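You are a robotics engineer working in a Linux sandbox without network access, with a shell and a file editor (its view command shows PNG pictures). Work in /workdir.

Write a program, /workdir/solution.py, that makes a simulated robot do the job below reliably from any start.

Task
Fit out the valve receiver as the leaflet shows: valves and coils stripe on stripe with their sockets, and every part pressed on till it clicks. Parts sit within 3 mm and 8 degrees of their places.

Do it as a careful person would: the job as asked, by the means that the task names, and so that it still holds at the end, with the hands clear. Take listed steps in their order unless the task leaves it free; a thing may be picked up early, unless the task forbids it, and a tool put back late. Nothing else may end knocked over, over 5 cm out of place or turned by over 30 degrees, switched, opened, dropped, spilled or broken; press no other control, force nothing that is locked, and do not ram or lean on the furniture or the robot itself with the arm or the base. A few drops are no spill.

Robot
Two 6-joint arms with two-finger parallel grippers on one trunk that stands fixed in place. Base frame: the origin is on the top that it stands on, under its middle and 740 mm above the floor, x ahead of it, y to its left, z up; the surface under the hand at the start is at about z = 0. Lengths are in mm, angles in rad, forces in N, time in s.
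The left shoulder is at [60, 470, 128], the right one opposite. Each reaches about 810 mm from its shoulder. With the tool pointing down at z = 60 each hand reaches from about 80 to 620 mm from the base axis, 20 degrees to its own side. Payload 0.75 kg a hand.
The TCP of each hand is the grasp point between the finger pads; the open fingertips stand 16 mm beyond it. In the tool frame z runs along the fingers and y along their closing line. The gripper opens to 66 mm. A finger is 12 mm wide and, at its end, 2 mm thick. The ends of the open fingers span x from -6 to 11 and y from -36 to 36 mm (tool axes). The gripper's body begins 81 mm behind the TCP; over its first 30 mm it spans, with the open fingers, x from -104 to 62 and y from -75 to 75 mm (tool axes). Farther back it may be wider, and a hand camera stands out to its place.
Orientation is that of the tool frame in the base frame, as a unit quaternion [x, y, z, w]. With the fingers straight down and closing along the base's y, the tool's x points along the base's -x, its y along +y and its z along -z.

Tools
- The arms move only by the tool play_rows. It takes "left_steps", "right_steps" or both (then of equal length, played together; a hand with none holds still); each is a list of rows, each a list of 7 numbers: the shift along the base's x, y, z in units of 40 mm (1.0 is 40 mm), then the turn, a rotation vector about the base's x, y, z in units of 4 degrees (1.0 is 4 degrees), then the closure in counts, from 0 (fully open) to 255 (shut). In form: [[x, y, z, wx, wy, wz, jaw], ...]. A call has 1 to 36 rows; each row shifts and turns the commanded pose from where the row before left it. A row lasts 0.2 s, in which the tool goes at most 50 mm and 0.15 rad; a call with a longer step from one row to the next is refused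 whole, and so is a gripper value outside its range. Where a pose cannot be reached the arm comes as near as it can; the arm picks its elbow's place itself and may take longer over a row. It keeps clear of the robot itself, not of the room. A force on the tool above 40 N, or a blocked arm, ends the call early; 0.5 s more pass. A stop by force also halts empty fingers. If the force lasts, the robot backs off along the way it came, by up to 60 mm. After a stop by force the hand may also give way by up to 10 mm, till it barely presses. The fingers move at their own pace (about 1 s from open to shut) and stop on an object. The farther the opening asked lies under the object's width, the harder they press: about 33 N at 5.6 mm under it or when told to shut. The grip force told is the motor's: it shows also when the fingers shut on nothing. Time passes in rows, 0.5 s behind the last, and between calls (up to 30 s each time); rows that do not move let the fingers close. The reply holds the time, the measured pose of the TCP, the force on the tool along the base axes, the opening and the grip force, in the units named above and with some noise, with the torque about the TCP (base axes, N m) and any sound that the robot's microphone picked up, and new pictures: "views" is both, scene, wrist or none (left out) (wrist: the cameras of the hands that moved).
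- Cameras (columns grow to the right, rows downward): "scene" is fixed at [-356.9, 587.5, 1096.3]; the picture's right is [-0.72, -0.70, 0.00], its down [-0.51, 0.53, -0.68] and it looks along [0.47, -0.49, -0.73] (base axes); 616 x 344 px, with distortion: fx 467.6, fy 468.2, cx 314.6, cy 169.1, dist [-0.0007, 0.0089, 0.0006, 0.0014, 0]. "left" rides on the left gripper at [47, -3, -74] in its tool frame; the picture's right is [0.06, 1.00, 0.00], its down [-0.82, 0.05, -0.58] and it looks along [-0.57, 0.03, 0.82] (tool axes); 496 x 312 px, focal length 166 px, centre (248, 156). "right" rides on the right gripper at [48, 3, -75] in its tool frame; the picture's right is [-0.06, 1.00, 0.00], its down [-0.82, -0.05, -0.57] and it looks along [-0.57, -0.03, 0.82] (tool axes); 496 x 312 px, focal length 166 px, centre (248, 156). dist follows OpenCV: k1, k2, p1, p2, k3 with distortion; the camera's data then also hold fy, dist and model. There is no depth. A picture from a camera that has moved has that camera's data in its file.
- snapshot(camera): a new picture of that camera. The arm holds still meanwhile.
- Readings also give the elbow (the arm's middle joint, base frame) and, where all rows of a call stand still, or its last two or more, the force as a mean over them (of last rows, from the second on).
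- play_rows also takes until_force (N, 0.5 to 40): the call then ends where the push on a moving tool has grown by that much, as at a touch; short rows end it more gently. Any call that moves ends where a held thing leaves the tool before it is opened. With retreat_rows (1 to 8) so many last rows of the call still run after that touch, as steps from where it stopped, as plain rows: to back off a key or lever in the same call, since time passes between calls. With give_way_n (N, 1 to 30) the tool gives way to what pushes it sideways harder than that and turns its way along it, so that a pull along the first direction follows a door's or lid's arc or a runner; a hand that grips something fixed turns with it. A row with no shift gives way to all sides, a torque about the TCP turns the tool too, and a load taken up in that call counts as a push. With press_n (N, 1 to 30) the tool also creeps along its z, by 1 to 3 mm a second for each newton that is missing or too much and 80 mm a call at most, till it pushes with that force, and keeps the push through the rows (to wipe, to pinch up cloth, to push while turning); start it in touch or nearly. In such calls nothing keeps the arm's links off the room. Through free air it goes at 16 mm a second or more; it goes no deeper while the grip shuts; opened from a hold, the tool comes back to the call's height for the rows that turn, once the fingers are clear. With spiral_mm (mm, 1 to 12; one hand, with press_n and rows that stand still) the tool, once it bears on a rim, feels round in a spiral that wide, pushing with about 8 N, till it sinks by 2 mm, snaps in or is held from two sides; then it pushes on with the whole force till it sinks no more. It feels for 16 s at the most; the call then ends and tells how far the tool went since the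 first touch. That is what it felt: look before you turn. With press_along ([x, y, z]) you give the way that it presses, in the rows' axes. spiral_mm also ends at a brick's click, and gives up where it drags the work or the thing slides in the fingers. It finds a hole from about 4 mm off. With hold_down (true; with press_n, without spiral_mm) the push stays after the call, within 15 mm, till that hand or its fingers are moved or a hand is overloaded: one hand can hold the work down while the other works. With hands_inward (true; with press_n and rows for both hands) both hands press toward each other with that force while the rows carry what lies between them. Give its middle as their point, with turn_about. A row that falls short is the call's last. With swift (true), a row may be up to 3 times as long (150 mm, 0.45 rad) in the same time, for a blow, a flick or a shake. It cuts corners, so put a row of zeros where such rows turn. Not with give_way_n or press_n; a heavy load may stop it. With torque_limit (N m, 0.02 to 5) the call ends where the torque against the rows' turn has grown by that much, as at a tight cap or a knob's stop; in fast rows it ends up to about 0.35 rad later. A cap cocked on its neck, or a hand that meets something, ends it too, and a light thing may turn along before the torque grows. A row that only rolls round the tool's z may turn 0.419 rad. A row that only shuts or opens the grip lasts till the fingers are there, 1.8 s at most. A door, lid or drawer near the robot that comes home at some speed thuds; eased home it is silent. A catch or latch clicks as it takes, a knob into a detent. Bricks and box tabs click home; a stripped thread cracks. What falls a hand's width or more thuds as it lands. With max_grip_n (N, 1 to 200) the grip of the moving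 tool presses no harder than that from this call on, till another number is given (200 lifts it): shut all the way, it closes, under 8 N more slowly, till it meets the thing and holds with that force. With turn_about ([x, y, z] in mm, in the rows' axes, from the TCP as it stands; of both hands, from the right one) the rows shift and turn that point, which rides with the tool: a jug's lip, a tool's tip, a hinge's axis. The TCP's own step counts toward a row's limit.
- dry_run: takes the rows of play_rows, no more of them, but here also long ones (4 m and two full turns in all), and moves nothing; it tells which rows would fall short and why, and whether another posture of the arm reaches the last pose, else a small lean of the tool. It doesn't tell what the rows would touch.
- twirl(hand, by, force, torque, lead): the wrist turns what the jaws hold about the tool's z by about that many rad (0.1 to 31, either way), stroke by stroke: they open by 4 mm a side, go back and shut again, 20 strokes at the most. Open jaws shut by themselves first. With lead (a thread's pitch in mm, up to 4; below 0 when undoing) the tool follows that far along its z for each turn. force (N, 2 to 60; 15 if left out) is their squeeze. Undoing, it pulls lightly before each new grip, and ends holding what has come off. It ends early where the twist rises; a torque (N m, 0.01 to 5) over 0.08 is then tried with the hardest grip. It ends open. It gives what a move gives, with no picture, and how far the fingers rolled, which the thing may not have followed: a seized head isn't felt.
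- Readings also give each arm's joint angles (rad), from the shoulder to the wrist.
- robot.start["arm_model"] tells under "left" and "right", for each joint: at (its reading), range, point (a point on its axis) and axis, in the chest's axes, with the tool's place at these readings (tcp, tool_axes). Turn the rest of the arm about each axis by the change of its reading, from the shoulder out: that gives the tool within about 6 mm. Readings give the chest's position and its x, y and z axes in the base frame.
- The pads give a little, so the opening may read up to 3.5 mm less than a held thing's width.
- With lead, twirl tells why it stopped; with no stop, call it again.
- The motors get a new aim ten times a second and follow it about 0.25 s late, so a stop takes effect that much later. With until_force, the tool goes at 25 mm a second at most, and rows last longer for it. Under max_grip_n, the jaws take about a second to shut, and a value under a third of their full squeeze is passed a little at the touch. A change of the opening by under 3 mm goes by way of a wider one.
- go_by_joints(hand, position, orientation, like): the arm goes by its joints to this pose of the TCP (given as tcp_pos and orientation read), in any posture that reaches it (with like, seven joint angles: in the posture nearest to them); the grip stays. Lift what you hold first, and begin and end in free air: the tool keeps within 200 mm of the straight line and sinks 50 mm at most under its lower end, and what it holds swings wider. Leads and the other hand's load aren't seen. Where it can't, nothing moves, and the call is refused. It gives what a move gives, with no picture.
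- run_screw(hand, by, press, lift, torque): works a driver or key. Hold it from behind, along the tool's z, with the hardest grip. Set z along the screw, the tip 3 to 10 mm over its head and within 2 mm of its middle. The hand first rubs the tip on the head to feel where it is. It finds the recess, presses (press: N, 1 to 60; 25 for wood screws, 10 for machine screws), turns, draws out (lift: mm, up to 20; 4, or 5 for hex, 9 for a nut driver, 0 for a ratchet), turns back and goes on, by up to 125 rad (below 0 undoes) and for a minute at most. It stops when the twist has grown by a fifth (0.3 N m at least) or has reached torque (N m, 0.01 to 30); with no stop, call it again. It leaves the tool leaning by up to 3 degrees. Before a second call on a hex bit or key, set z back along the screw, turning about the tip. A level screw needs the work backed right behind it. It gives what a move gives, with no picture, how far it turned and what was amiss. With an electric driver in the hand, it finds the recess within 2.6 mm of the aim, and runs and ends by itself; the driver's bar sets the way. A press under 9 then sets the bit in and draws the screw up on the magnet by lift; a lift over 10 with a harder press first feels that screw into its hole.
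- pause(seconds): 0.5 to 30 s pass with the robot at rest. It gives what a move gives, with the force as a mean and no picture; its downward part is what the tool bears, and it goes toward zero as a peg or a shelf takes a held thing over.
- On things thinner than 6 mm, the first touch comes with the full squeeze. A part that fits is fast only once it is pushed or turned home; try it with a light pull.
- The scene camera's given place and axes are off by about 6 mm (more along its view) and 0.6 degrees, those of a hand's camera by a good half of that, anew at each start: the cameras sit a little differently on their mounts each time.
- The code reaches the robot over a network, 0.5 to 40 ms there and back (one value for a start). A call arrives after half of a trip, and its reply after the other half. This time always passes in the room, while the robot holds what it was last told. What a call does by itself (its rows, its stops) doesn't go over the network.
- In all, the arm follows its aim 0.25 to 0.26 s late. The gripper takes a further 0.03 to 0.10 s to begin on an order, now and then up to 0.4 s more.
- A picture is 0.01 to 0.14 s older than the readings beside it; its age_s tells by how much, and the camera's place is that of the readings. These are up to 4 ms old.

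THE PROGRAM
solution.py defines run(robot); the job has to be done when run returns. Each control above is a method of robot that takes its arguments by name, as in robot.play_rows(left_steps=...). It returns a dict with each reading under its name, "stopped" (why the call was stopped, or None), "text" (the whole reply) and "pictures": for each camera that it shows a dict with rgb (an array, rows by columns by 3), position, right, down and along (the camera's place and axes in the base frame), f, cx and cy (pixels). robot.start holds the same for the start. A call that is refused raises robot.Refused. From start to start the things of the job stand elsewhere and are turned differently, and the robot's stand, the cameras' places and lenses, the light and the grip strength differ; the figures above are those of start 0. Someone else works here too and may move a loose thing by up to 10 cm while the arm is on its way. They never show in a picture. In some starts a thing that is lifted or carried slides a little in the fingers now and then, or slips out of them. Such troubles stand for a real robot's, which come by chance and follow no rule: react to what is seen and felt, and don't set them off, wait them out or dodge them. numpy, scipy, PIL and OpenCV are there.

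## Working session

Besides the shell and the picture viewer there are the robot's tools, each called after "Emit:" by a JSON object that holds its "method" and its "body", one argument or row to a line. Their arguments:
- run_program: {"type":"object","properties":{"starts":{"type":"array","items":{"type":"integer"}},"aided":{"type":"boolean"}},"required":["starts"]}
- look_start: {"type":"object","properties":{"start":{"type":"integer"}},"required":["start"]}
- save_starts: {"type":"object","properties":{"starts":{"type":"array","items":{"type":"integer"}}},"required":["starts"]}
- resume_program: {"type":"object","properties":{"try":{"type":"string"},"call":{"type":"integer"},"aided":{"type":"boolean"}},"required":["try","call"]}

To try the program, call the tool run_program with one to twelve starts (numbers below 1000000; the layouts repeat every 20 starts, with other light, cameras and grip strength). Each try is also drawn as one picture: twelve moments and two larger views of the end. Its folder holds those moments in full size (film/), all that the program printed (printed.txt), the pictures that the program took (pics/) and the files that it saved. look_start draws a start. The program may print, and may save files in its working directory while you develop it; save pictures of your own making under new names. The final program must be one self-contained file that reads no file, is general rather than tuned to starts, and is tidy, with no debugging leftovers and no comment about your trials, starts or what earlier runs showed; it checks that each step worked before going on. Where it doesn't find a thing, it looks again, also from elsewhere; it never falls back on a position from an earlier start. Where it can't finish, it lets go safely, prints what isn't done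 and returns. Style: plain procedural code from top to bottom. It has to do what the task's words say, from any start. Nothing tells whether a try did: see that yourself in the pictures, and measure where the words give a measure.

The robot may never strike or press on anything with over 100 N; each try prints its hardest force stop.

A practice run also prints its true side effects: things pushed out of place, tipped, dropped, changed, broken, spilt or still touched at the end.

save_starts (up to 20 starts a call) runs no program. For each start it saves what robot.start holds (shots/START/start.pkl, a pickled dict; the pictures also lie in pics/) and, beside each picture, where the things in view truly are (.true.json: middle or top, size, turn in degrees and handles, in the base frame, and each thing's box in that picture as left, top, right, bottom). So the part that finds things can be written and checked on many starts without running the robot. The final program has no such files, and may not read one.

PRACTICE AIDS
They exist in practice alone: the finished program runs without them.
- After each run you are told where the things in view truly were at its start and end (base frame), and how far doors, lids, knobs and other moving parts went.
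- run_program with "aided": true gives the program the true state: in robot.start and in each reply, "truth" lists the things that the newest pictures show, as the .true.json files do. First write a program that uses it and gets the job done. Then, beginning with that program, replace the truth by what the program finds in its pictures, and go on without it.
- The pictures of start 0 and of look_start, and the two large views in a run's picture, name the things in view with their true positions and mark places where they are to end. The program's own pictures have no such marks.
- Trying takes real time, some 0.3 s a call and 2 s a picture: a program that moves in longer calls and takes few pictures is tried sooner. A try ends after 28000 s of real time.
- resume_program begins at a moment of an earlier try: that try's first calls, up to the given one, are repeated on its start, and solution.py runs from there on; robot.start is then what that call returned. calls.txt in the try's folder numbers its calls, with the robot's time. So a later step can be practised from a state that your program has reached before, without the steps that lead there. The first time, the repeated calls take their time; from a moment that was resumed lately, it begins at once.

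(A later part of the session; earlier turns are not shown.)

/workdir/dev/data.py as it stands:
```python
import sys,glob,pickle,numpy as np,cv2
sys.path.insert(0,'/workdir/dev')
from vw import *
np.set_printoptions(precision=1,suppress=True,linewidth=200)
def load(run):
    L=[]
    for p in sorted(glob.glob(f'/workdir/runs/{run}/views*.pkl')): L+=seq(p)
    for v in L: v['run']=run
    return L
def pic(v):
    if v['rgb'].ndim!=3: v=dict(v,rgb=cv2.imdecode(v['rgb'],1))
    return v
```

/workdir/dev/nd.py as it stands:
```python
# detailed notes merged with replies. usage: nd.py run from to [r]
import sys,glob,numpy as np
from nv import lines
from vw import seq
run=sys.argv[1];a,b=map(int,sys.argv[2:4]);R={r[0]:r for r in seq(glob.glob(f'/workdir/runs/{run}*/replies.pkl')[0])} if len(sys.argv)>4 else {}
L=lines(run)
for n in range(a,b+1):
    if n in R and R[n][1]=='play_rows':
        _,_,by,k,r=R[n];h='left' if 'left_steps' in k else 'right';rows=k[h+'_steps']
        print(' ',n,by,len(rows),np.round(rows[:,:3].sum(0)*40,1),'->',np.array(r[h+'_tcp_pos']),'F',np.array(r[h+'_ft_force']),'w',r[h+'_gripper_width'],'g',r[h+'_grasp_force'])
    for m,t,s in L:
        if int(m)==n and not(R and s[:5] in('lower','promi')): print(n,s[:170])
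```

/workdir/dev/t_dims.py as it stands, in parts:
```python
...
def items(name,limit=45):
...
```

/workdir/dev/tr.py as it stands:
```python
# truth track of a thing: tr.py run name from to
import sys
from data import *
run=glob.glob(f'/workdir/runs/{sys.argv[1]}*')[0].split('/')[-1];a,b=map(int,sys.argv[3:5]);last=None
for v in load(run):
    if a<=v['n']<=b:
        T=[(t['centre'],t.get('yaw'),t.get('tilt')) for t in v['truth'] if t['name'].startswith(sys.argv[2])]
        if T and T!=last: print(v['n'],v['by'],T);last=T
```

```bash
cd /workdir/dev; cat > t_snap3.py <<'E'
# per fitting attempt: pad height, line-ups, rubs, openings
import sys,glob,re,numpy as np,collections
out=collections.defaultdict(list)
for d in sorted(glob.glob('/workdir/runs/0*')):
    n=int(d.split('/')[-1][:3])
    if n<22 or not glob.glob(d+'/notes.txt') or not glob.glob(d+'/replies.pkl'): continue
    kind=None;cur=None
    for l in open(d+'/notes.txt'):
        w=l.split()
        if len(w)<3 or not w[0].isdigit(): continue
        c=int(w[0])
        if w[2]=='grip': grip=[np.array(x.split(),float) for x in re.findall(r'\[(.*?)\]',l)]
        if cur and w[2] in('left','choice','target','END','LOST'):
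            cur['ok']=w[2]=='left';cur['calls']=c-cur['c'];out[kind].append(cur);cur=None
        if w[2]=='choice': kind=' '.join(w[3:5]);pad=float(w[-1])
        if w[2]=='target' and w[4]=='True': cur=dict(pad=pad,line=0,rub=0,opened=0,c=c,run=d.split('/')[-1],lean=np.degrees(np.arcsin(-grip[1][0])))
        if cur and w[2] in cur: cur[w[2]]+=1
for k,v in out.items():
    print(k)
    for lo,hi in((0,20),(20,21),(21,26),(26,40),(40,55),(55,200)):
        s=[c for c in v if lo<=c['pad']<hi]
        if s: print('  pad',lo,hi,'n',len(s),'ok',sum(c['ok'] for c in s),'lean %.0f'%np.mean([c['lean'] for c in s]),*['%s %.2f'%(x,np.mean([c[x] for c in s])) for x in('line','rub','opened','calls')],[(c['run'],c['c']) for c in s if not c['ok'] or c['line']>2][:4])
E
python3 t_snap3.py | cut -c1-230 | head -70
```

```text
small valve
  pad 20 21 n 7 ok 7 lean 38 line 1.00 rub 0.00 opened 1.00 calls 15.57 []
  pad 21 26 n 42 ok 42 lean 20 line 1.00 rub 0.00 opened 1.00 calls 13.79 []
  pad 26 40 n 18 ok 17 lean 23 line 0.94 rub 0.00 opened 0.94 calls 14.17 [('024_start65', 159)]
  pad 40 55 n 9 ok 9 lean 17 line 1.00 rub 0.00 opened 1.00 calls 13.89 []
  pad 55 200 n 7 ok 6 lean 41 line 0.86 rub 0.00 opened 0.86 calls 13.14 [('030_start270', 163)]
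screening can
  pad 26 40 n 2 ok 2 lean 80 line 1.00 rub 0.00 opened 1.00 calls 20.50 []
  pad 40 55 n 76 ok 74 lean 38 line 0.99 rub 0.03 opened 0.99 calls 20.18 [('023_start58', 176), ('025_start60', 208)]
  pad 55 200 n 7 ok 5 lean 33 line 1.00 rub 0.00 opened 0.71 calls 15.43 [('030_start106', 196), ('036_start412', 223)]
red coil
  pad 20 21 n 7 ok 7 lean 51 line 1.00 rub 0.00 opened 1.00 calls 15.00 []
  pad 21 26 n 2 ok 2 lean 25 line 1.00 rub 0.00 opened 1.00 calls 14.50 []
  pad 26 40 n 2 ok 2 lean 55 line 1.00 rub 0.00 opened 1.00 calls 14.00 []
  pad 40 55 n 11 ok 11 lean 31 line 1.00 rub 0.00 opened 1.00 calls 14.27 []
  pad 55 200 n 19 ok 19 lean 29 line 1.00 rub 0.00 opened 1.00 calls 15.53 []
green coil
  pad 21 26 n 37 ok 36 lean 22 line 1.00 rub 0.00 opened 1.00 calls 14.03 [('025_start67', 322)]
  pad 26 40 n 4 ok 4 lean 45 line 1.00 rub 0.00 opened 1.00 calls 14.50 []
  pad 40 55 n 1 ok 1 lean 24 line 1.00 rub 0.00 opened 1.00 calls 16.00 []
  pad 55 200 n 1 ok 0 lean 74 line 0.00 rub 0.00 opened 0.00 calls 3.00 [('025_start83', 307)]
tall valve
  pad 0 20 n 20 ok 20 lean 43 line 1.00 rub 0.10 opened 1.00 calls 13.80 []
  pad 20 21 n 1 ok 1 lean 62 line 1.00 rub 1.00 opened 1.00 calls 14.00 []
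  pad 55 200 n 19 ok 19 lean 23 line 1.05 rub 0.26 opened 1.00 calls 14.21 []
black metal
  pad 0 20 n 20 ok 19 lean 31 line 1.15 rub 0.50 opened 1.85 calls 22.90 [('036_start415', 393)]
  pad 20 21 n 13 ok 13 lean 21 line 1.00 rub 0.15 opened 1.00 calls 14.00 []
  pad 40 55 n 5 ok 4 lean 34 line 0.80 rub 0.00 opened 0.80 calls 12.60 [('036_start417', 475)]
  pad 55 200 n 5 ok 4 lean 20 line 0.80 rub 0.00 opened 0.80 calls 12.00 [('023_start70', 366)]
yellow crystal
  pad 0 20 n 2 ok 2 lean 57 line 1.00 rub 2.00 opened 1.00 calls 14.00 []
  pad 21 26 n 33 ok 33 lean 69 line 1.06 rub 0.42 opened 1.00 calls 13.61 [('025_start83', 467)]
  pad 26 40 n 6 ok 6 lean 70 line 1.17 rub 0.50 opened 1.00 calls 14.67 []
blue crystal
  pad 0 20 n 13 ok 13 lean 64 line 1.31 rub 1.46 opened 1.15 calls 17.46 [('036_start419', 612)]
  pad 21 26 n 23 ok 23 lean 69 line 1.00 rub 0.30 opened 1.00 calls 13.26 []
  pad 26 40 n 6 ok 6 lean 68 line 1.17 rub 1.17 opened 1.00 calls 14.83 []
fluted knob
  pad 0 20 n 82 ok 82 lean 26 line 1.02 rub 0.11 opened 1.00 calls 15.94 [('026_start102', 589)]
```

```bash
cd /workdir/dev; python3 nd.py 036_start416 275 400 | grep -v "swoop\|share\|lower" | cut -c1-150 | head -110
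```

```text
275 !! play_rows None snap
275 push [0.0 0.2 -3.1] [0.0 0.0 -0.2] 4.20
277 opened [1.8 0.0 -1.2] True
277 way out 66.00 [0.0 0.0 20.0]
281 promise 0.59
281 left [0.1 0.1 -1.5] [0.2 1.6 -0.0]
281 early 0 0
281 STEP 4 red coil
281 choice red coil 42.29 right (475,-225,39 h-23 l-17 r0) 62.40
284 promise 0.75
284 seen [0.2 -0.5 0.1] [-0.1 -0.1 0.7] stripe 6.62 -172.72 0.29
286 promise 0.71
286 seen [0.4 -0.1 -0.7] [0.1 -0.4 -0.1] stripe 7.82 -173.08 0.40
286 pick open 66.00 pose [407.3 -238.2 20.4] [0.96 0.23 0.18]
291 shut 38.40 expected 30.00
293 choice red coil 48.85 right (472,-224,42 h157 l34 r0) 61.76
295 promise 0.69
295 seen [-4.8 7.9 -1.1] [1.9 -2.4 -6.9] stripe 0.80 -171.69 0.40
295 choice red coil 41.52 right (472,-228,40 h-25 l-24 r16) 61.86
298 promise 0.82
298 seen [0.7 -1.0 1.1] [-0.3 0.9 0.8] stripe 2.27 -173.98 0.40
300 promise 0.77
300 seen [-0.1 0.0 -0.1] [-0.0 0.0 0.1] stripe 3.56 -174.16 0.40
300 pick open 66.00 pose [403.2 -231.4 20.2] [0.97 0.12 0.21]
304 shut 39.30 expected 30.00
306 choice red coil 48.70 right (468,-224,44 h151 l32 r-1) 61.76
308 promise 0.63
308 seen [-1.8 6.9 -3.2] [1.3 -2.7 -4.7] stripe 3.47 -174.41 0.40
310 promise 0.69
310 seen [1.6 1.7 2.1] [0.7 0.4 -2.6] stripe 3.76 -174.15 0.40
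310 pick open 66.00 pose [403.0 -222.8 19.0] [0.97 -0.01 0.25]
314 shut 41.40 expected 30.00
316 choice red coil 37.90 right (473,-228,42 h-35 l-33 r3) 61.77
318 promise 0.76
318 seen [0.4 -1.9 0.1] [-0.5 1.6 2.2] stripe 5.01 -174.50 0.40
320 promise 0.74
320 seen [0.2 0.0 0.8] [0.0 0.1 -0.2] stripe 6.01 -174.79 0.40
320 pick open 66.00 pose [403.6 -224.6 19.9] [0.97 0.03 0.22]
324 shut 39.80 expected 30.00
333 drag [-8.3 -30.9 0.0] -0.99
335 LOST red coil [442.6 -223.5 28.9]
346 picked [[red coil [443.2 -229.5 28.1] 0.92 0.17]]
346 choice red coil 49.22 right (470,-224,42 h157 l35 r0) 61.76
348 promise 0.65
348 seen [-0.7 0.4 -1.2] [0.4 -1.1 -0.4] stripe 5.76 -137.92 0.29
350 promise 0.61
350 seen [-0.2 -1.0 -0.3] [-0.4 0.4 1.5] stripe 6.96 -138.42 0.44
350 pick open 66.00 pose [404.0 -239.3 19.9] [0.95 0.25 0.18]
355 shut 35.40 expected 30.00
357 choice red coil 53.04 right (421,-237,28 h-159 l-31 r-29) 27.34
360 promise 0.68
360 seen [-0.7 10.2 6.7] [-1.0 8.8 -6.6] stripe 1.33 -142.57 0.44
360 choice red coil 52.62 right (468,-220,37 h151 l26 r0) 62.40
363 promise 0.68
363 seen [0.5 4.8 -7.5] [1.6 -10.3 -5.7] stripe 2.12 -142.51 0.44
365 promise 0.75
365 seen [1.9 -0.4 1.7] [0.1 0.4 -0.5] stripe 3.32 -142.50 0.44
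365 pick open 66.00 pose [405.6 -224.7 20.8] [0.98 0.03 0.20]
369 shut 39.70 expected 30.00
371 choice red coil 39.14 right (475,-225,40 h-25 l-16 r1) 62.40
373 promise 0.68
373 seen [0.3 0.8 -0.6] [0.1 -0.4 -0.5] stripe 3.03 -143.14 0.44
375 promise 0.70
375 seen [0.0 -0.1 -0.5] [0.0 -0.1 -0.1] stripe 2.96 -146.62 0.44
375 pick open 66.00 pose [405.9 -223.9 19.8] [0.98 0.02 0.21]
379 shut 37.10 expected 30.00
381 choice red coil 41.16 right (473,-221,43 h151 l32 r13) 61.76
384 promise 0.77
384 seen [-1.2 0.2 -0.5] [0.1 -1.1 -0.3] stripe 3.30 -148.04 0.44
386 promise 0.60
386 seen [-1.1 -0.3 -0.1] [-0.3 1.1 1.1] stripe 3.82 -149.54 0.44
386 pick open 66.00 pose [403.6 -224.1 19.2] [0.98 0.03 0.21]
390 shut 37.80 expected 30.00
398 drag [-8.3 -30.9 0.0] -2.12
400 LOST red coil [442.8 -222.8 27.5]
```

```bash
cd /workdir/dev; python3 tr.py 036_start416 "red coil" 0 520 | cut -c1-150 | head -70; cat see.py | head -30
```

```text
3 meet_receiver/<genexpr> [([438.0, -229.0, 29.0], -76.0, 79)]
295 still_there/move_part [([435.0, -227.0, 30.0], -82.0, 78)]
308 still_there/move_part [([435.0, -224.0, 30.0], -87.0, 77)]
329 touch_top/drag_out [([434.0, -224.0, 30.0], -89.0, 77)]
337 look_over/survey [([436.0, -230.0, 29.0], -68.0, 80)]
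360 still_there/move_part [([438.0, -224.0, 29.0], -79.0, 78)]
373 still_there/move_part [([438.0, -224.0, 29.0], -82.0, 77)]
384 still_there/move_part [([437.0, -224.0, 29.0], -82.0, 77)]
394 touch_top/drag_out [([438.0, -224.0, 29.0], -82.0, 77)]
402 look_over/survey [([438.0, -227.0, 29.0], -67.0, 79)]
428 check_grip/pick_up [([431.0, -223.0, 170.0], -71.0, 60)]
430 check_grip/put_down [([369.0, -307.0, 96.0], -173.0, 8)]
436 check_grip/put_down [([373.0, -310.0, 82.0], -176.0, 10)]
443 check_grip/put_down [([372.0, -310.0, 80.0], -175.0, 10)]
450 check_grip/carry_on [([374.0, -312.0, 79.0], -175.0, 10)]
452 check_grip/put_down [([469.0, -258.0, 87.0], 35.0, 12)]
459 check_grip/put_down [([469.0, -257.0, 80.0], 35.0, 11)]
466 check_grip/put_down [([469.0, -256.0, 81.0], 35.0, 12)]
473 check_grip/carry_on [([468.0, -256.0, 81.0], 35.0, 12)]
475 check_grip/put_down [([367.0, -258.0, 93.0], 35.0, 12)]
482 check_grip/put_down [([365.0, -262.0, 83.0], 35.0, 15)]
495 still_there/move_part [([413.0, -247.0, 25.0], 51.0, 89)]
# crops with model edges: see.py run name n1,n2,.. [half] [plain]
import sys
from data import *
import sol as S
def true_pose(v,t):
    k=S.KINDS[t['name']];a=S.rz(np.radians(t['yaw']))@S.rx(np.radians(t['tilt']));return v['board']@S.shift(-374,64,0)@S.pose(a,np.array(t['centre'])-a[:,2]*k.length/2)
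def runname(r): return glob.glob(f'/workdir/runs/{r}*')[0].split('/')[-1]
if __name__=='__main__':
  name=sys.argv[2];ims=[];lab=[];half=int(sys.argv[4]) if len(sys.argv)>4 else 50
  V={v['n']:v for v in load(runname(sys.argv[1]))}
  for n in map(int,sys.argv[3].split(',')):
    n=min(V,key=lambda k:abs(k-n));v=pic(V[n]);w=mkview(v)
    if v['held'] and v['held'][0].startswith(name): k=S.KINDS[v['held'][0]];m=v['camera']@S.inverse(v['mount'])@v['held'][1]
    else: nm,m=min([(p[0],p[1]) for p in v['parts'] if p[0].startswith(name)],key=lambda p:np.linalg.norm(p[1][:3,3]-v['tool'][:3,3]));k=S.KINDS[nm]
    ims.append(draw(w,[] if len(sys.argv)>5 else [(S.placed(m,k.solids),[],(0,255,0))],S.apply(m,S.UP*k.length*.42),half,150/half));lab.append(f"{n} {v['by'][:18]} q{v['q']:.2f}")
  montage(ims,min(len(ims),5),'/workdir/v/a.png',1,lab)
```

```bash
cd /workdir/dev; python3 see.py 036_start416 "red coil" 284,286,295,300,320,428,430,436,452,475 65 2>&1 | head -5; python3 nd.py 036_start416 400 500 | grep -v "swoop\|share" | cut -c1-150 | head -120
```

```text
400 LOST red coil [442.8 -222.8 27.5]
412 picked [[red coil [445.4 -226.6 28.4] 0.87 0.12]]
417 picked [[red coil [445.3 -226.7 28.6] 0.85 0.12]]
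417 choice red coil 41.42 right (470,-220,41 h158 l17 r15) 62.40
419 promise 0.76
419 seen [0.3 0.4 -2.0] [0.5 -2.5 -0.6] stripe 6.67 -125.65 0.29
421 promise 0.73
421 seen [-0.2 -0.1 0.2] [-0.1 0.4 0.1] stripe 7.85 -125.82 0.43
421 pick open 66.00 pose [406.5 -232.3 20.0] [0.97 0.14 0.21]
424 lower [1.2 -1.9 0.7] 0.90
425 shut 33.90 expected 30.00
426 lift [-2.4 -4.2 9.1] -3.70
428    true held [-4.3 -3.6 -4.5] -71.00 60
428 grip 0.43 30.20 [-40.8 0.2 65.6] [0.57 -0.00 -0.82] stripe 2.35 -125.82
428 target 21.84 False [377.2 -316.0 11.0] [0.00 0.00 1.00]
430    true held [3.5 6.3 2.4] -173.00 8
430 grip 0.60 30.30 [-41.2 0.3 66.2] [0.57 -0.00 -0.82] stripe 0.71 -125.82
430 line up (380,-313,88 h30 l-35 r0) True
432 lower [0.5 -0.5 17.0] 1.70
433 lower [-0.0 -1.2 10.4] 1.20
434 lower [-0.0 -1.2 9.7] 13.40
436    true held [3.4 5.6 3.8] -176.00 10
436 grip 0.56 30.20 [-41.1 0.3 66.2] [0.57 -0.00 -0.82] stripe 0.21 255.00
436 line up (380,-314,88 h30 l-35 r0) True
439 lower [-0.3 0.1 14.1] 0.00
440 lower [0.2 0.2 10.1] 3.50
441 lower [0.1 -0.0 9.6] 16.00
443    true held [3.4 5.4 4.1] -175.00 10
443 grip 0.56 29.90 [-41.1 0.4 66.2] [0.57 0.00 -0.82] stripe 0.06 255.00
443 line up (381,-314,88 h30 l-35 r0) True
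446 lower [1.0 -0.1 14.7] -0.60
447 lower [0.8 -0.1 10.0] 5.70
448 lower [0.6 -0.1 9.6] 15.60
450    true held [3.5 5.3 3.7] -175.00 10
450 grip 0.55 29.90 [-40.9 0.4 65.6] [0.57 -0.00 -0.82] stripe 0.02 255.00
450 target 22.12 False [479.6 -247.1 11.0] [0.00 0.00 1.00]
452    true held [-0.7 -5.4 3.1] 35.00 12
452 grip 0.39 29.70 [-41.1 0.3 66.1] [0.57 -0.00 -0.82] stripe 0.01 255.00
452 line up (477,-250,88 h-119 l-35 r0) True
455 lower [-0.2 -0.4 14.3] 0.60
456 lower [1.0 -0.1 10.0] 2.40
457 lower [3.6 2.2 9.7] 6.60
459    true held [-0.8 -6.8 4.3] 35.00 11
459 grip 0.36 29.70 [-41.0 0.4 66.0] [0.57 -0.00 -0.82] stripe 0.00 255.00
459 line up (477,-250,88 h-119 l-35 r0) True
462 lower [0.5 0.4 13.2] -1.10
463 lower [1.2 0.6 9.2] 1.20
464 lower [4.0 2.7 9.0] 6.40
466    true held [-1.1 -6.4 4.0] 35.00 12
466 grip 0.40 29.60 [-41.0 0.5 66.1] [0.57 -0.00 -0.82] stripe 0.00 255.00
466 line up (477,-250,88 h-119 l-35 r0) True
469 lower [-0.0 0.1 13.1] 0.10
470 lower [0.1 0.6 9.2] 2.70
471 lower [2.9 3.2 8.7] 7.50
473    true held [-1.3 -6.7 4.6] 35.00 12
473 grip 0.36 29.60 [-41.2 0.5 66.2] [0.57 -0.00 -0.82] stripe 0.00 255.00
473 target 23.03 False [376.6 -250.0 11.0] [0.00 0.00 1.00]
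475    true held [-1.7 -6.8 4.1] 35.00 12
475 grip 0.52 29.60 [-40.9 0.6 65.5] [0.57 -0.00 -0.82] stripe 0.00 255.00
475 line up (374,-253,87 h-119 l-34 r0) True
478 lower [0.4 0.9 14.8] 0.80
479 lower [1.0 2.4 10.1] 4.20
480 lower [4.0 5.6 9.3] 8.30
482    true held [-2.6 -7.4 4.5] 35.00 15
482 grip 0.50 29.60 [-40.8 0.6 65.0] [0.57 -0.00 -0.82] stripe 0.00 255.00
482 line up (374,-253,87 h-119 l-34 r0) True
486 lower [1.7 -0.7 13.1] 0.40
487 lower [1.2 -0.8 7.0] 0.90
488 lower [2.7 0.4 5.3] 5.00
489 lower [4.3 2.3 3.7] 8.00
490 lower [5.0 3.8 2.8] 9.30
490 down [5.0 3.8 2.8] [1.3 -0.7 -1.0] 9.30
492 choice red coil 14.12 right (380,-252,71 h149 l52 r0) 47.86
495 promise 0.10
495 seen [0.0 0.0 0.0] [0.0 0.0 0.0] stripe 0.00 255.00 0.43
495 LOST red coil [376.6 -250.0 51.0]
```

View /workdir/v/a.png

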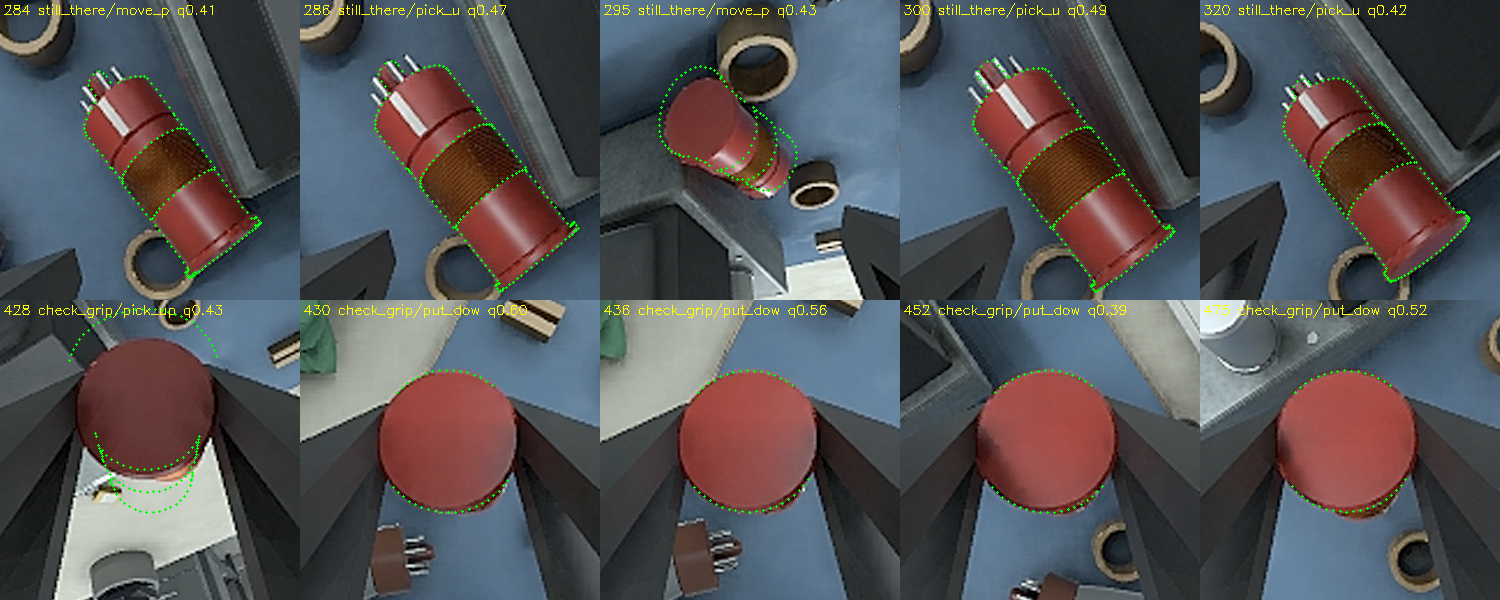

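```bash
cd /workdir/dev; python3 nd.py 036_start419 540 665 | grep -v "share" | cut -c1-130 | head -150
```

```text
541    true held [0.8 0.8 1.6] -45.00 91
541 grip 0.57 19.50 [28.5 -0.4 20.8] [-0.96 0.00 -0.27] stripe 0.00 0.00
541 target 4.18 True [314.1 -78.5 61.7] [0.00 0.00 1.00]
544    true held [-1.2 -0.1 -1.2] 91.00 1
544 grip 0.41 19.50 [28.6 -0.3 20.9] [-0.96 0.01 -0.27] stripe 0.00 0.00
544 line up (301,-78,94 h0 l74 r0) True
545 swoop [-0.9 0.6 7.4] [0.1 -0.1 0.1] 2.20
546 swoop [0.3 -0.0 4.5] [-0.2 -0.1 0.0] 1.10
547 lower [0.6 0.4 10.9] 2.80
548 lower [1.8 0.4 4.9] 0.30
549 !! play_rows None snap
549 lower [2.1 0.3 0.8] 1.60
550 opened [1.8 -0.9 -0.8] True
550 way out 52.30 [0.0 0.0 20.0]
554 promise 0.59
554 left [-0.1 0.3 -0.2] [-0.0 -0.4 0.2]
554 early 0 0
554 STEP 9 blue crystal
554 choice blue crystal 15.72 right (195,-334,17 h140 l-38 r-5) 30.80
556 promise 0.92
556 seen [-0.4 1.3 2.3] [2.0 -5.4 1.6] stripe 0.00 0.00 0.50
558 promise 0.92
558 seen [-0.2 0.0 1.5] [0.9 -3.3 -0.0] stripe 0.00 0.00 0.50
558 pick open 27.00 pose [228.2 -360.2 17.0] [-0.73 0.63 -0.26]
559 swoop [1.5 -0.2 20.4] [-0.6 -0.4 -0.2] 2.80
560 swoop [-0.7 -0.4 22.3] [0.2 0.0 0.2] 2.90
561 swoop [-0.4 -0.1 19.6] [-0.3 0.1 -0.2] 4
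562 swoop [0.2 0.8 20.4] [0.1 0.2 0.1] 2.70
563 lower [0.3 0.6 20.2] 0.30
564 lower [0.3 0.5 20.2] -0.90
565 lower [0.3 0.3 20.1] -0.80
566 lower [0.5 0.6 20.2] 0.90
567 lower [1.0 0.8 20.2] 1.80
568 lower [1.0 0.7 20.2] 1.70
569 lower [1.0 0.6 20.2] 1.20
570 lower [1.0 0.6 20.1] 2.20
571 lower [0.9 0.5 20.0] 2.50
572 lower [1.0 0.4 20.1] 1.80
573 lower [1.0 0.5 20.1] 1.90
574 lower [0.9 0.5 20.0] 1.70
575 lower [0.9 0.5 20.0] 1.30
576 lower [0.9 0.5 20.0] 1.80
577 choice blue crystal 13.56 right (198,-338,19 h142 l-43 r-13) 23.80
579 promise 0.81
579 seen [0.0 -0.0 -0.2] [-0.3 -1.0 -0.2] stripe 0.00 0.00 0.50
581 promise 0.94
581 seen [0.0 -0.0 -0.1] [-0.4 -0.9 -0.1] stripe 0.00 0.00 0.50
581 pick open 27.00 pose [228.2 -360.3 16.7] [-0.72 0.63 -0.29]
582 swoop [0.1 0.3 26.3] [0.0 0.2 0.4] 2.10
583 swoop [-1.6 1.2 24.6] [-0.1 -0.3 0.1] 2.90
584 swoop [-0.9 1.1 23.5] [0.0 0.2 -0.2] 3.00
585 swoop [-1.4 1.1 24.8] [-0.2 -0.1 -0.4] 2.10
586 swoop [-1.3 2.4 23.9] [0.1 -0.0 0.3] 2.10
587 lower [-1.0 1.5 23.6] 0.00
588 lower [-1.1 1.4 23.5] -1.00
589 lower [-1.0 1.3 23.5] -0.80
590 lower [-1.0 1.2 23.4] -0.50
591 lower [-1.0 1.1 23.4] -0.90
592 lower [-1.1 1.0 23.4] -0.70
593 lower [-1.0 0.9 23.4] -0.10
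594 lower [-1.0 0.8 23.3] -0.30
595 lower [-1.0 0.7 23.3] -1.60
596 lower [-1.0 0.6 23.2] -1.50
597 lower [-1.0 0.5 23.2] -0.60
598 lower [-0.9 0.5 23.2] 0.30
599 lower [-0.9 0.4 23.2] -0.10
600 lower [-0.9 0.4 23.1] -1.70
601 choice blue crystal 19.43 right (206,-341,21 h129 l-33 r-13) 17.56
603 promise 0.89
603 seen [-0.2 0.1 0.5] [-0.5 -0.6 0.1] stripe 0.00 0.00 0.50
605 promise 0.93
605 seen [-0.5 -0.1 1.7] [-1.6 -2.0 -0.6] stripe 0.00 0.00 0.50
605 pick open 40.71 pose [227.5 -360.3 18.9] [-0.70 0.62 -0.34]
606 swoop [1.4 -1.0 7.8] [-0.1 0.1 -0.3] 2.60
607 lower [1.9 -0.2 2.6] -0.90
608 lower [1.9 -0.4 0.2] -0.20
609 shut 19.50 expected 20.00
610 lift [-1.6 -5.3 15.5] -7.50
612    true held [-1.6 1.1 0.6] -141.00 101
612 grip 0.53 19.50 [19.6 0.2 18.1] [-0.96 -0.01 -0.28] stripe 0.00 0.00
612 target 8.50 True [313.7 -22.5 61.7] [0.00 0.00 1.00]
614    true held [-0.7 -0.3 1.3] 90.00 9
614 grip 0.35 19.50 [18.9 -0.2 17.7] [-0.96 0.01 -0.28] stripe 0.00 0.00
614 line up (301,-22,84 h0 l74 r0) True
615 swoop [-2.4 1.6 8.1] [-0.2 -0.0 0.4] 2.80
616 swoop [0.5 0.2 4.0] [-0.2 0.0 -0.0] 1.60
617 lower [0.6 -0.2 9.6] 0.60
618 lower [1.1 0.9 9.2] 4.20
619 lower [1.7 1.6 9.0] 10.90
620 rub [2.2 2.3 9.0] [0.1 -1.3 -0.0] 8.00
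621 rub [0.6 -0.5 9.1] [-0.1 -0.5 -0.0] 7.20
622 rub [0.2 -1.8 9.0] [-0.1 -0.1 -0.3] 8.50
624    true held [-0.7 0.0 1.4] 90.00 8
624 grip 0.37 19.50 [18.3 -0.0 17.2] [-0.96 0.00 -0.28] stripe 0.00 0.00
624 line up (301,-22,84 h0 l73 r0) True
625 swoop [-1.2 4.2 24.8] [1.8 -0.4 -0.3] 2.00
626 swoop [-0.3 -1.2 4.3] [0.3 0.0 0.2] 2.30
627 swoop [-0.2 0.3 3.9] [-0.3 0.1 -0.0] 2.00
628 lower [-0.1 0.1 9.3] -0.10
629 lower [0.8 1.2 9.3] 4.90
630 lower [1.3 1.7 9.2] 11.10
631 rub [1.7 2.4 9.2] [0.4 -1.2 -0.0] 6.80
632 rub [0.6 -0.4 9.1] [0.1 -0.3 0.1] 7.50
633 rub [0.4 -0.9 9.0] [-0.2 -0.1 -0.2] 6.90
635    true held [-0.5 -0.1 0.1] 90.00 8
635 grip 0.37 19.70 [18.1 0.1 16.8] [-0.96 0.00 -0.28] stripe 0.00 0.00
635 line up (304,-22,83 h0 l73 r0) True
636 swoop [-0.9 3.6 23.5] [2.0 -0.2 -0.3] 1.90
637 swoop [0.1 -1.0 5.0] [-0.1 -0.1 -0.1] 1.90
638 lower [0.0 -1.4 10.6] -0.20
639 lower [0.8 -0.4 9.8] 5.70
640 lower [1.4 1.0 9.8] 8.50
641 rub [1.8 1.0 9.7] [0.4 -1.3 0.0] 7.70
642 rub [1.4 -0.9 9.6] [-0.0 -0.2 -0.1] 7.70
643 rub [0.5 -1.8 9.5] [-0.2 -0.3 -0.5] 7.70
645    true held [0.0 0.0 -0.2] 90.00 8
645 grip 0.35 19.70 [18.1 0.2 16.7] [-0.96 -0.00 -0.28] stripe 0.00 0.00
645 line up (299,-22,83 h0 l73 r0) True
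646 swoop [-2.6 4.8 24.9] [2.4 0.2 0.3] 1.70
647 swoop [-0.5 -1.1 4.2] [0.1 -0.5 -0.1] 1.50
648 swoop [0.4 0.5 3.2] [-0.1 0.2 -0.0] 1.30
649 lower [0.2 0.1 8.8] 2.00
650 lower [0.2 0.3 3.7] 0.30
651 push [0.1 -0.2 -2.6] [-0.3 -0.3 -0.3] 7.20
652 push [0.1 -0.1 -2.6] [0.1 -0.4 -0.2] 10.00
653 push [0.2 0.0 -2.5] [0.1 0.0 0.0] 12.90
655 opened [0.7 -0.0 1.3] False
658 shifted [2.4 0.9 5.0]
660 push [-0.4 0.1 2.6] [0.8 0.6 -0.7] -1.80
661 !! play_rows None snap
661 push [-0.7 0.0 -0.7] [0.3 0.4 -0.4] 1.70
662 opened [1.8 0.4 2.3] True
662 way out 39.60 [0.0 0.0 20.0]
```

```bash
cd /workdir/dev; grep -H " shut " ../runs/0[23]*/notes.txt | awk '{d=$4-$6; if (d>4||d<-6) print}' | sed 's/..\/runs\///;s/\/notes.txt//' | head -50; python3 nv.py 036_start419 0 130 | cut -c1-260 | head -30
```

```text
021_start46:350 656 shut 33.60 expected 29.50
021_start47:455 854 shut 41.00 expected 20
021_start49:451 835 shut 34.10 expected 29.50
024_start64:409 778 shut 35.40 expected 30.30
025_start68:512 941 shut 35.60 expected 30.30
036_start416:291 558 shut 38.40 expected 30.00
036_start416:304 588 shut 39.30 expected 30.00
036_start416:314 608 shut 41.40 expected 30.00
036_start416:324 628 shut 39.80 expected 30.00
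036_start416:355 691 shut 35.40 expected 30.00
036_start416:369 730 shut 39.70 expected 30.00
036_start416:379 750 shut 37.10 expected 30.00
036_start416:390 774 shut 37.80 expected 30.00
 P50(0.88 0.75 0.74 0.72 0.69 0.65 0.38 0.44 0.83 0.68 0.73 0.66) P63(0.56 0.34) P73(0.56 0.34) P78(0.40) #early20
78 fluted  24r: . . o42sll shut-2^ g |89 flat11 g sll down #early10
96 tall va 46r: . . o42slll shut+1^ g.27 |108 lay28 g.27 sll down #0
115 small v 1l: .
118 small v 6l: .
121 small v 3l: .
124 small v 3l: . . o48ss
```

```bash
cd /workdir/dev; grep -H "left the tool\|!!.*stopped\|thud" ../runs/0[23]*/notes.txt | sed 's/..\/runs\///;s/\/notes.txt//' | cut -c1-150 | head -30; grep -c LOST ../runs/0[23]*/notes.txt | sed 's/..\/runs\///;s/\/notes.txt//' | grep -v ":0" | tr '\n' ' '; python3 nd.py 036_start419 574 579 r | cut -c1-150 | head -20
```

```text
021_start48:434 818 !! play_rows stopped in row 2 (right hand): the held thing left the tool; the commanded pose is now the measured one None
021_start50:338 639 !! play_rows stopped in row 10 (right hand): the held thing left the tool; the commanded pose is now the measured one thud, thud
024_start61:124 296 !! play_rows stopped in row 22 (right hand): the arm was blocked (upper arm on something outside); the commanded pose is now the m
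026_start103:253 527 !! play_rows stopped in row 2 (right hand): the held thing left the tool; the commanded pose is now the measured one None
036_start415:439 799 !! play_rows stopped in row 7 (right hand): the held thing left the tool; the commanded pose is now the measured one None
021_start47:3 021_start48:4 021_start49:4 021_start50:1 021_start63:4 022_start51:2 022_start52:9 022_start53:1 022_start56:2 023_start58:9 023_start59:9 023_start69:2 023_start70:1 023_start72:1 024_start61:1 024_start64:1 024_start78:1 025_start67:1 025_start68:2 025_start81:1 025_start83:2 026_start102:1 026_start103:2 026_start104:4 026_start105:1 030_start108:2 036_start409:1 036_start415:10 036_start416:3 036_start417:1   574 lower 3 [ 0.  0. -6.] -> [ 194.7 -325.5   41.9] F [-0.3  2.2  4.4] w 26.9 g 0.0
  575 lower 3 [ 0.  0. -6.] -> [ 194.7 -325.5   41.9] F [0.2 1.  4. ] w 26.9 g 0.0
  576 lower 3 [ 0.  0. -6.] -> [ 194.7 -325.5   41.9] F [0.6 2.8 4.5] w 26.9 g 0.1
  577 rise 2 [ 0.1  5.3 51.8] -> [ 194.5 -324.4   89.7] F [ 0.1 -2.  -2.9] w 26.9 g 0.0
577 choice blue crystal 13.56 right (198,-338,19 h142 l-43 r-13) 23.80
  578 travel 4 [-46.3  11.7  -3.2] -> [ 150.2 -312.8   88.7] F [ 0.6 -3.5 -0.3] w 66.1 g 0.1
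579 seen [0.0 -0.0 -0.2] [-0.3 -1.0 -0.2] stripe 0.00 0.00 0.50
```

```bash
cd /workdir; cat src/50_travel.py src/57_finding.py
```

```text
# ---------------------------------------------------------------- moving clear of things

CELL, MAP_CORNER, MAP_SIZE = 2.0, np.array([-160.0, -720.0]), (480, 720)
MARGINS = (3, 6, 10, 16, 24, 34)
TIP_NEED = np.where(finger_points(0)[:, 2] > 4, 0.8, 3.0)


def cells_of(points):
    return np.clip(((points[..., :2] - MAP_CORNER) / CELL + 0.5).astype(np.int32), 0, np.array(MAP_SIZE) - 1)


def with_solids(heights, solids):
    """The height map with these solids on it; all that lies under a solid counts as taken."""
    heights = heights.copy()
    for s in solids:
        points, patch = skin(s, 1000), np.zeros(MAP_SIZE, np.uint8)
        cv2.fillConvexPoly(patch, cv2.convexHull(np.ascontiguousarray(cells_of(points)[:, ::-1])), 1)
        np.maximum(heights, points[:, 2].max(), out=heights, where=patch > 0)
    return heights


def resting_parts(without=()):
    return [part for part in world.parts if not part.hand and not any(part is other for other in without)]


def part_solids():
    return [s for part in resting_parts() for s in placed(part.pose, part.kind.hull)]


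def terrain(without=(), more=()):
    """The height map with the parts on it, as it is and widened by each of the margins."""
    solids = [s for part in resting_parts(without)
              for s in placed(part.pose, part.kind.hull + part.kind.berth * part.seated)]
    layers = [with_solids(world.heights, solids + list(more))]
    for growth in np.diff(np.round(np.r_[0, MARGINS] / CELL - 0.1)).astype(int):
        layers.append(cv2.dilate(layers[-1], cv2.getStructuringElement(cv2.MORPH_ELLIPSE, (2 * growth + 1,) * 2)))
    return np.dstack(layers)


def height_at(ground, points):
    cells = cells_of(points)
    return ground[cells[..., 0], cells[..., 1]]


def margins_kept(ground, points, need):
    """How many of the margins each set of points keeps, with need (mm) to spare above the ground; -1 if it touches."""
    return ((points[..., 2] - need)[..., None] >= height_at(ground, points)).all(-2).sum(-1) - 1


def forearm_points(hand, q):
    along = (rz(q[..., 0]) @ ry(q[..., 1] + q[..., 2]))[..., None, :, 2]
    return apply(tool_at(hand, q), [[0, 0, -HAND_LENGTH]]) - np.linspace(0, FOREARM, 13)[:, None] * along


def hand_room(ground, poses, width):
    """0 where the hand does not fit, 1 where it only just does, up to 5 where it has plenty of room."""
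    return np.clip(np.minimum(margins_kept(ground, apply(poses, finger_points(width)), TIP_NEED) + 1,
                              margins_kept(ground, apply(poses, BODY_POINTS), 7) - 1), 0, 5)


def other_hand(hand):
    return world.hands["left" if hand.side == "right" else "right"]


def free_to_travel(hand, ground, q, margin=5):
    """Whether hand, forearm and load are clear of the ground and of the other arm at each of these readings."""
    points = [BODY_POINTS, finger_points(FULL_OPENING)]
    points += [apply(hand.grip, hand.held.kind.points)] if hand.held else []
    points, forearm = apply(tool_at(hand, q), np.vstack(points)), forearm_points(hand, q)
    free = (margins_kept(ground, points, 22) >= margin) & (margins_kept(ground, forearm, 50) > margin)
    free &= leeway(q) > -0.08
    other = other_hand(hand)
    joints = read_joints(other)
    balls = np.vstack([forearm_points(other, joints), apply(tool_at(other, joints), [[0, 0, -40], [-30, 0, -115]])])
    own = np.concatenate([points[..., ::4, :], forearm], -2)
    return free & (np.linalg.norm(own[..., None, :] - balls, axis=-1).min((-1, -2)) > 115)


def ladder(hand, q):
    """Readings that lead up from q: straight up as far as the arm reaches, and then by its shoulder or its elbow."""
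    rungs = [q]
    for _ in range(12):
        above = joints_for(hand, raised(tool_at(hand, rungs[-1]), 22))
        straight = leeway(above) > 0 and above[2] > (0.82 if len(rungs) > 2 else 0.62)
        smooth = np.abs(above - rungs[-1]).max() < 0.3
        if not (straight and smooth):
            above = rungs[-1] + [0, -0.05, 0.03 * (len(rungs) > 5), 0, 0, 0]
        if leeway(above) < min(leeway(rungs[-1]), 0):
            above = rungs[-1] + [0, 0, -0.07, 0, 0.07 * (rungs[-1][4] < JOINT_HIGH[4] - 0.07), 0]
        rungs.append(above)
    return np.array(rungs)


def route(hand, ground, start, goal, margin):
    """A path of joint readings from start to goal that goes up, across and down, no higher than needed; or None."""
    up, down = ladder(hand, start), ladder(hand, goal)
    starts, ends = (np.nonzero(free_to_travel(hand, ground, rungs, margin))[0] for rungs in (up, down))
    pairs = [(i, j) for i in starts[::2] for j in ends[::2]]
    for i, j in sorted(pairs, key=lambda pair: (sum(pair), max(pair))):
        across = joint_path(hand, up[i], down[j])
        if free_to_travel(hand, ground, np.linspace(up[i], down[j], 2 * len(across) + 1), margin).all():
            return list(up[1:i + 1]) + across + list(down[:j][::-1])
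    note("no route", margin, len(starts), len(ends), list(up[0]), list(goal))
    return None


def parking_pose(hand):
    side = np.sign(SHOULDERS[hand.side][1])
    return pose(leaning(-10 * side, 0), SHOULDERS[hand.side] + [230, -40 * side, 130])


def detour(hand, ground, start, goal):
    """A path of joint readings from start to goal by way of the parking pose; or None."""
    parked = joints_for(hand, parking_pose(hand))
    there, onward = route(hand, ground, start, parked, 3), route(hand, ground, parked, goal, 3)
    return there and onward and there + onward


def short_cut(hand, ground, m):
    """A straight path to a pose near by, if the hand has about as much room on the way as at its ends; or None."""
    path = line_path(hand, tool(hand), m, 15.0) if np.linalg.norm(m[:3, 3] - tool(hand)[:3, 3]) < 140 else None
    if path is None or hand.held:
        return None
    room = hand_room(ground, tool_at(hand, np.array([read_joints(hand)] + path)), FULL_OPENING * (1 - hand.jaw / 255))
    return path if room.min() >= np.clip(min(room[0], room[-1]), 3, 4) else None


def travel(hand, ground, m):
    """Takes the tool to m. Tells whether it got there."""
    goal = joints_for(hand, m)
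    for _ in range(2 * (leeway(goal) > -1e-6)):
        start = read_joints(hand)
        path = (short_cut(hand, ground, m) or route(hand, ground, start, goal, 5) or route(hand, ground, start, goal, 3)
                or detour(hand, ground, start, goal))
        if path is None or not drive(hand, path):
            return False
        if np.linalg.norm(tool(hand)[:3, 3] - m[:3, 3]) < 24:
            return True
        note("short", tool(hand), m)
    return False


def rise(hand, ground):
    """Lifts the hand until it is well clear of everything."""
    rungs = ladder(hand, read_joints(hand))
    free = free_to_travel(hand, ground, rungs)
    return drive(hand, list(rungs[1:max(free.argmax(), 2) + 1 if free.any() else 7]))


def slide(hand, m, step=25.0):
    """Takes the tool to m along a straight line. Tells whether it got there."""
    path = line_path(hand, tool(hand), m, step)
    return path is not None and drive(hand, path)


def park(hand, ground):
    rest = parking_pose(hand)
    return np.linalg.norm(tool(hand)[:3, 3] - rest[:3, 3]) < 40 or travel(hand, ground, rest)


# ---------------------------------------------------------------- finding the parts

LEVELS = np.array([4.0, 10, 16, 22, 29, 39, 52, 66, 80, 93, 108])
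WORK_AREA, UNKNOWN_HEIGHT = np.array([300, 410]), 120.0


def fused(views, images, points):
    """For each point the weighted mean of what the views' images hold where they show it, and the sum of weights."""
    total, weights = 0, 0
    for view, image in zip(views, images):
        pixels, worth = sight(view, points)
        total, weights = total + sample(image, pixels) * worth[..., None], weights + worth
    return total / (weights[..., None] + 0.4), weights


def floor_between(low, high):
    """A grid of points on the table, the board and the deck, with the board's edge smoothed to a ramp."""
    places = np.dstack(np.meshgrid(*[np.arange(a, b, PITCH) for a, b in zip(low, high)], indexing="ij"))
    heights = height_at(with_solids(np.zeros(MAP_SIZE, np.float32), world.receiver[:2]), places)
    ramped = cv2.GaussianBlur(np.minimum(heights, BOARD_TOP), (0, 0), 2.5)
    return np.dstack([places, np.where(heights > BOARD_TOP, heights, ramped)])


def clutter_depth(views, floor):
    """How deep each point of the floor lies within a wide stretch that is unseen or covered by something unknown."""
    strange, weights = fused(views, [view.strange[..., None] for view in views], floor + 8 * UP)
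    covered = (strange[..., 0] * (weights + 0.4) >= 2.2 * weights) | (weights < 0.05)
    disc = cv2.getStructuringElement(cv2.MORPH_ELLIPSE, (17, 17))
    return cv2.distanceTransform(cv2.morphologyEx(np.uint8(covered), cv2.MORPH_OPEN, disc), cv2.DIST_L2, 3) * PITCH


def colour_volume(views, floor):
    """For each shade of the palette, each level and each point of the floor, how much the views speak for it."""
    kernels = [np.ones((3, 3) if vivid > 0.2 else (1, 1)) for vivid in VIVID]
    images = (np.dstack([cv2.dilate(likeness(view.balanced, view.strange, shade), kernel)
                         for shade, kernel in enumerate(kernels)]) for view in views)
    volume = fused(views, images, floor + LEVELS[:, None, None, None] * UP)[0]
    return np.pad(np.moveaxis(volume, -1, 0), [(0, 0), (0, 0), (20, 20), (20, 20)])


def attitudes(kind):
    """The ways in which a part may rest: its turn, and the height of its middle."""
    spins = rz(np.radians(HEADINGS))
    upright = [(spin, kind.length / 2) for spin in spins[:12 if kind.turn_step == 90 else 1]]
    on_edge = [(spin @ ry(np.pi / 2), kind.widest / 2) for spin in spins if kind.turn_step == 90]
    return upright + [(spin @ rx(np.pi / 2), kind.lying) for spin in spins] + on_edge


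def merit_maps(kind, volume):
    """For each attitude and each point of the floor, how much the colours speak for a part of this kind."""
    maps = np.zeros((len(attitudes(kind)), *np.subtract(volume.shape[2:], 40)), np.float32)
    for merit, (rotation, height) in zip(maps, attitudes(kind)):
        merit -= 0.4 * (kind.length < 50 and height > 12) + 0.2 * (abs(rotation[2, 0]) > 0.5)
        for point, weight, shade in zip(*probes(kind, rotation)):
            i, j = np.rint(point[:2] / PITCH).astype(int) + 20
            layer = volume[shade, np.abs(LEVELS - height - point[2]).argmin(), i:i + len(merit), j:j + merit.shape[1]]
            merit += weight * (layer if weight > 0 else np.maximum(layer, 0))
    return maps


def best_views(views, point, count):
    worth = [sight(view, point + [[0, 0, 22], [15, 0, 22], [-15, 0, 22], [0, 15, 22], [0, -15, 22]])[1].mean()
             for view in views]
    return [views[i] for i in np.argsort(worth)[::-1][:count] if worth[i] > 0.3 * max(worth)]


def next_guess(kind, merits, floor):
    """A part in the best pose of the merit maps, which is taken out of them."""
    ways = attitudes(kind)
    way, i, j = np.unravel_index(merits.argmax(), merits.shape)
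    rotation, height = ways[way]
    part = new_part(kind, pose(rotation, floor[i, j] + UP * height) @ shift(0, 0, -kind.length / 2))
    near = np.linalg.norm(floor - floor[i, j], axis=2) < 0.25 * kind.length + 6
    for merit, (other, _) in zip(merits, ways):
        merit[near] -= 9 if min(other[:, 2] @ rotation[:, 2], other[2] @ rotation[2]) > 0.4 else 0.12
    return part


def likely_guesses(kind):
    """Parts of this kind in the places that are made for it."""
    places = [(*place, height) for name, place, height in STEPS if name == kind.name]
    places += [(*ring, RING_FOOT) for ring in RINGS if kind.stripe]
    return [new_part(kind, world.board @ pose(rz(-np.pi / 2), place)) for place in places]


def try_guess(part, views):
    part.views = best_views(views, middle_of(part), 5)
    if part.views:
        part.pose, part.promise = judge(part, part.pose, part.views, (6, 4, 3, 2, 1.5))
    if part.promise > 0.35:
        part.pose, part.promise = best_fit(part, part.views, [(part.pose, part.promise)])


def overlapping(part, others):
    """Whether the part would be within one of the others; a can may stand over a seated valve."""
    others = [other for other in others if not (part.kind.pins == 0 and other.seated and other.kind.stripe)]
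    axis = apply(part.pose, np.linspace(0.25, 0.85, 4)[:, None] * part.kind.length * UP)
    return distance([s for other in others for s in placed(other.pose, other.kind.hull)], axis).min() < 3


def pick_out(wanted, views, floor):
    """The likeliest part for each of the wanted kinds, the large ones first; they keep off the parts already known."""
    volume, crowded, found = colour_volume(views, floor), clutter_depth(views, floor) > 8, []
    for narrowest, widest in ((31, 99), (25, 31), (0, 25)):
        missing = [name for name in wanted if narrowest < KINDS[name].widest + 9 * (KINDS[name].length > 50) <= widest]
        known, guesses = [part for part in world.parts + found if not part.hand], []
        taken = with_solids(cv2.dilate(world.heights, np.ones((7, 7))),
                            [s for part in known for s in placed(raised(part.pose, 30), part.kind.hull)])
        for name in dict.fromkeys(missing):
            merits = merit_maps(KINDS[name], volume)
            merits[:, crowded | (height_at(taken, floor) > floor[..., 2] + 22)] = -9
            guesses += [next_guess(KINDS[name], merits, floor) for _ in range(10 + 6 * missing.count(name))]
            guesses += [part for part in likely_guesses(KINDS[name]) if not overlapping(part, known)]
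        for part in guesses:
            try_guess(part, views)
        for name in dict.fromkeys(missing):
            best = sorted((part for part in guesses if part.kind.name == name), key=lambda guess: -guess.promise)
            for part in best[:3] if best[missing.count(name) - 1].promise < 0.66 else ():
                if part.promise > 0.15:
                    part.pose, part.promise = wider_fit(part, part.views, (part.pose, part.promise))
        for part in sorted(guesses, key=lambda guess: -guess.promise):
            if part.kind.name in missing and part.views and not overlapping(part, known):
                missing.remove(part.kind.name)
                known.append(part)
                found.append(part)
                tell_ends(part, part.views, views)
    return found


def wary_terrain():
    """The terrain for travel while parts may stand anywhere."""
    ground = terrain()
    ground[..., 1:] = np.maximum(ground[..., 1:], UNKNOWN_HEIGHT)
    return ground


def survey(low, high, count, taken=()):
    """This many more views of the table between these corners."""
    ground = wary_terrain()
    points = table_points(ground, low, high, np.sqrt(np.prod(high - low) / 450))
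    points[::5, 2] += 60
    return look_over(ground, points, count, list(taken))


def look_closer(parts, taken):
    """More views of these parts, and into the ends of those that are cans."""
    ends = np.array([apply(part.pose, UP * height) for part in parts for height in (0, part.kind.length)])
    facing = [sign * part.pose[:3, 2] if part.kind.pins == 0 and lies(part.pose) else UP
              for part in parts for sign in (-1, 1)]
    return look_over(wary_terrain(), ends + 3 * np.array(facing), min(len(parts) + 1, 6), taken, np.array(facing))


def take_in(views, low, high):
    """Adds the missing parts that the views show between these corners, looking again where they leave a doubt."""
    floor = floor_between(low, high)
    for enough in (0.62, 0.56, 0.5, 0.42):
        found = pick_out(world.missing, views, floor)
        note("picked", [(p.kind.name, middle_of(p), p.promise, p.ends) for p in found])
        for part in found:
            if part.promise > enough and part.ends > enough - 0.47:
                world.parts.append(part)
                world.missing.remove(part.kind.name)
                for view in part.views if part.kind.stripe else ():
                    look_for_stripe(part, part.pose, view, surroundings(part))
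        doubtful = [part for part in found if part.promise > 0.35 and not any(part is known for known in world.parts)]
        if not world.missing or enough < 0.45:
            return
        views = views + (look_closer(doubtful, views) if doubtful else [])
        if sum(part.promise > 0.5 for part in doubtful) < len(world.missing):
            views = views + survey(low, high, 2, views)


def work_area():
    return world.board[:2, 3] - WORK_AREA, world.board[:2, 3] + WORK_AREA


def search_everywhere():
    take_in(survey(*work_area(), 16), *work_area())


def find_lost():
    """Looks for each part that was not where it should be: first near there, then everywhere."""
    for part in [part for part in world.parts if part.lost]:
        world.parts = [other for other in world.parts if other is not part]
        others, place, known = world.missing, middle_of(part), len(world.parts)
        note("LOST", part.kind.name, place)
        world.missing = [part.kind.name]
        take_in(survey(place[:2] - 140, place[:2] + 140, 5), place[:2] - 150, place[:2] + 150)
        if world.missing:
            search_everywhere()
        for found in world.parts[known:]:
            if np.linalg.norm(middle_of(found) - place) < 10:
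                found.trusted, found.failures = True, part.failures
        world.missing += others
```

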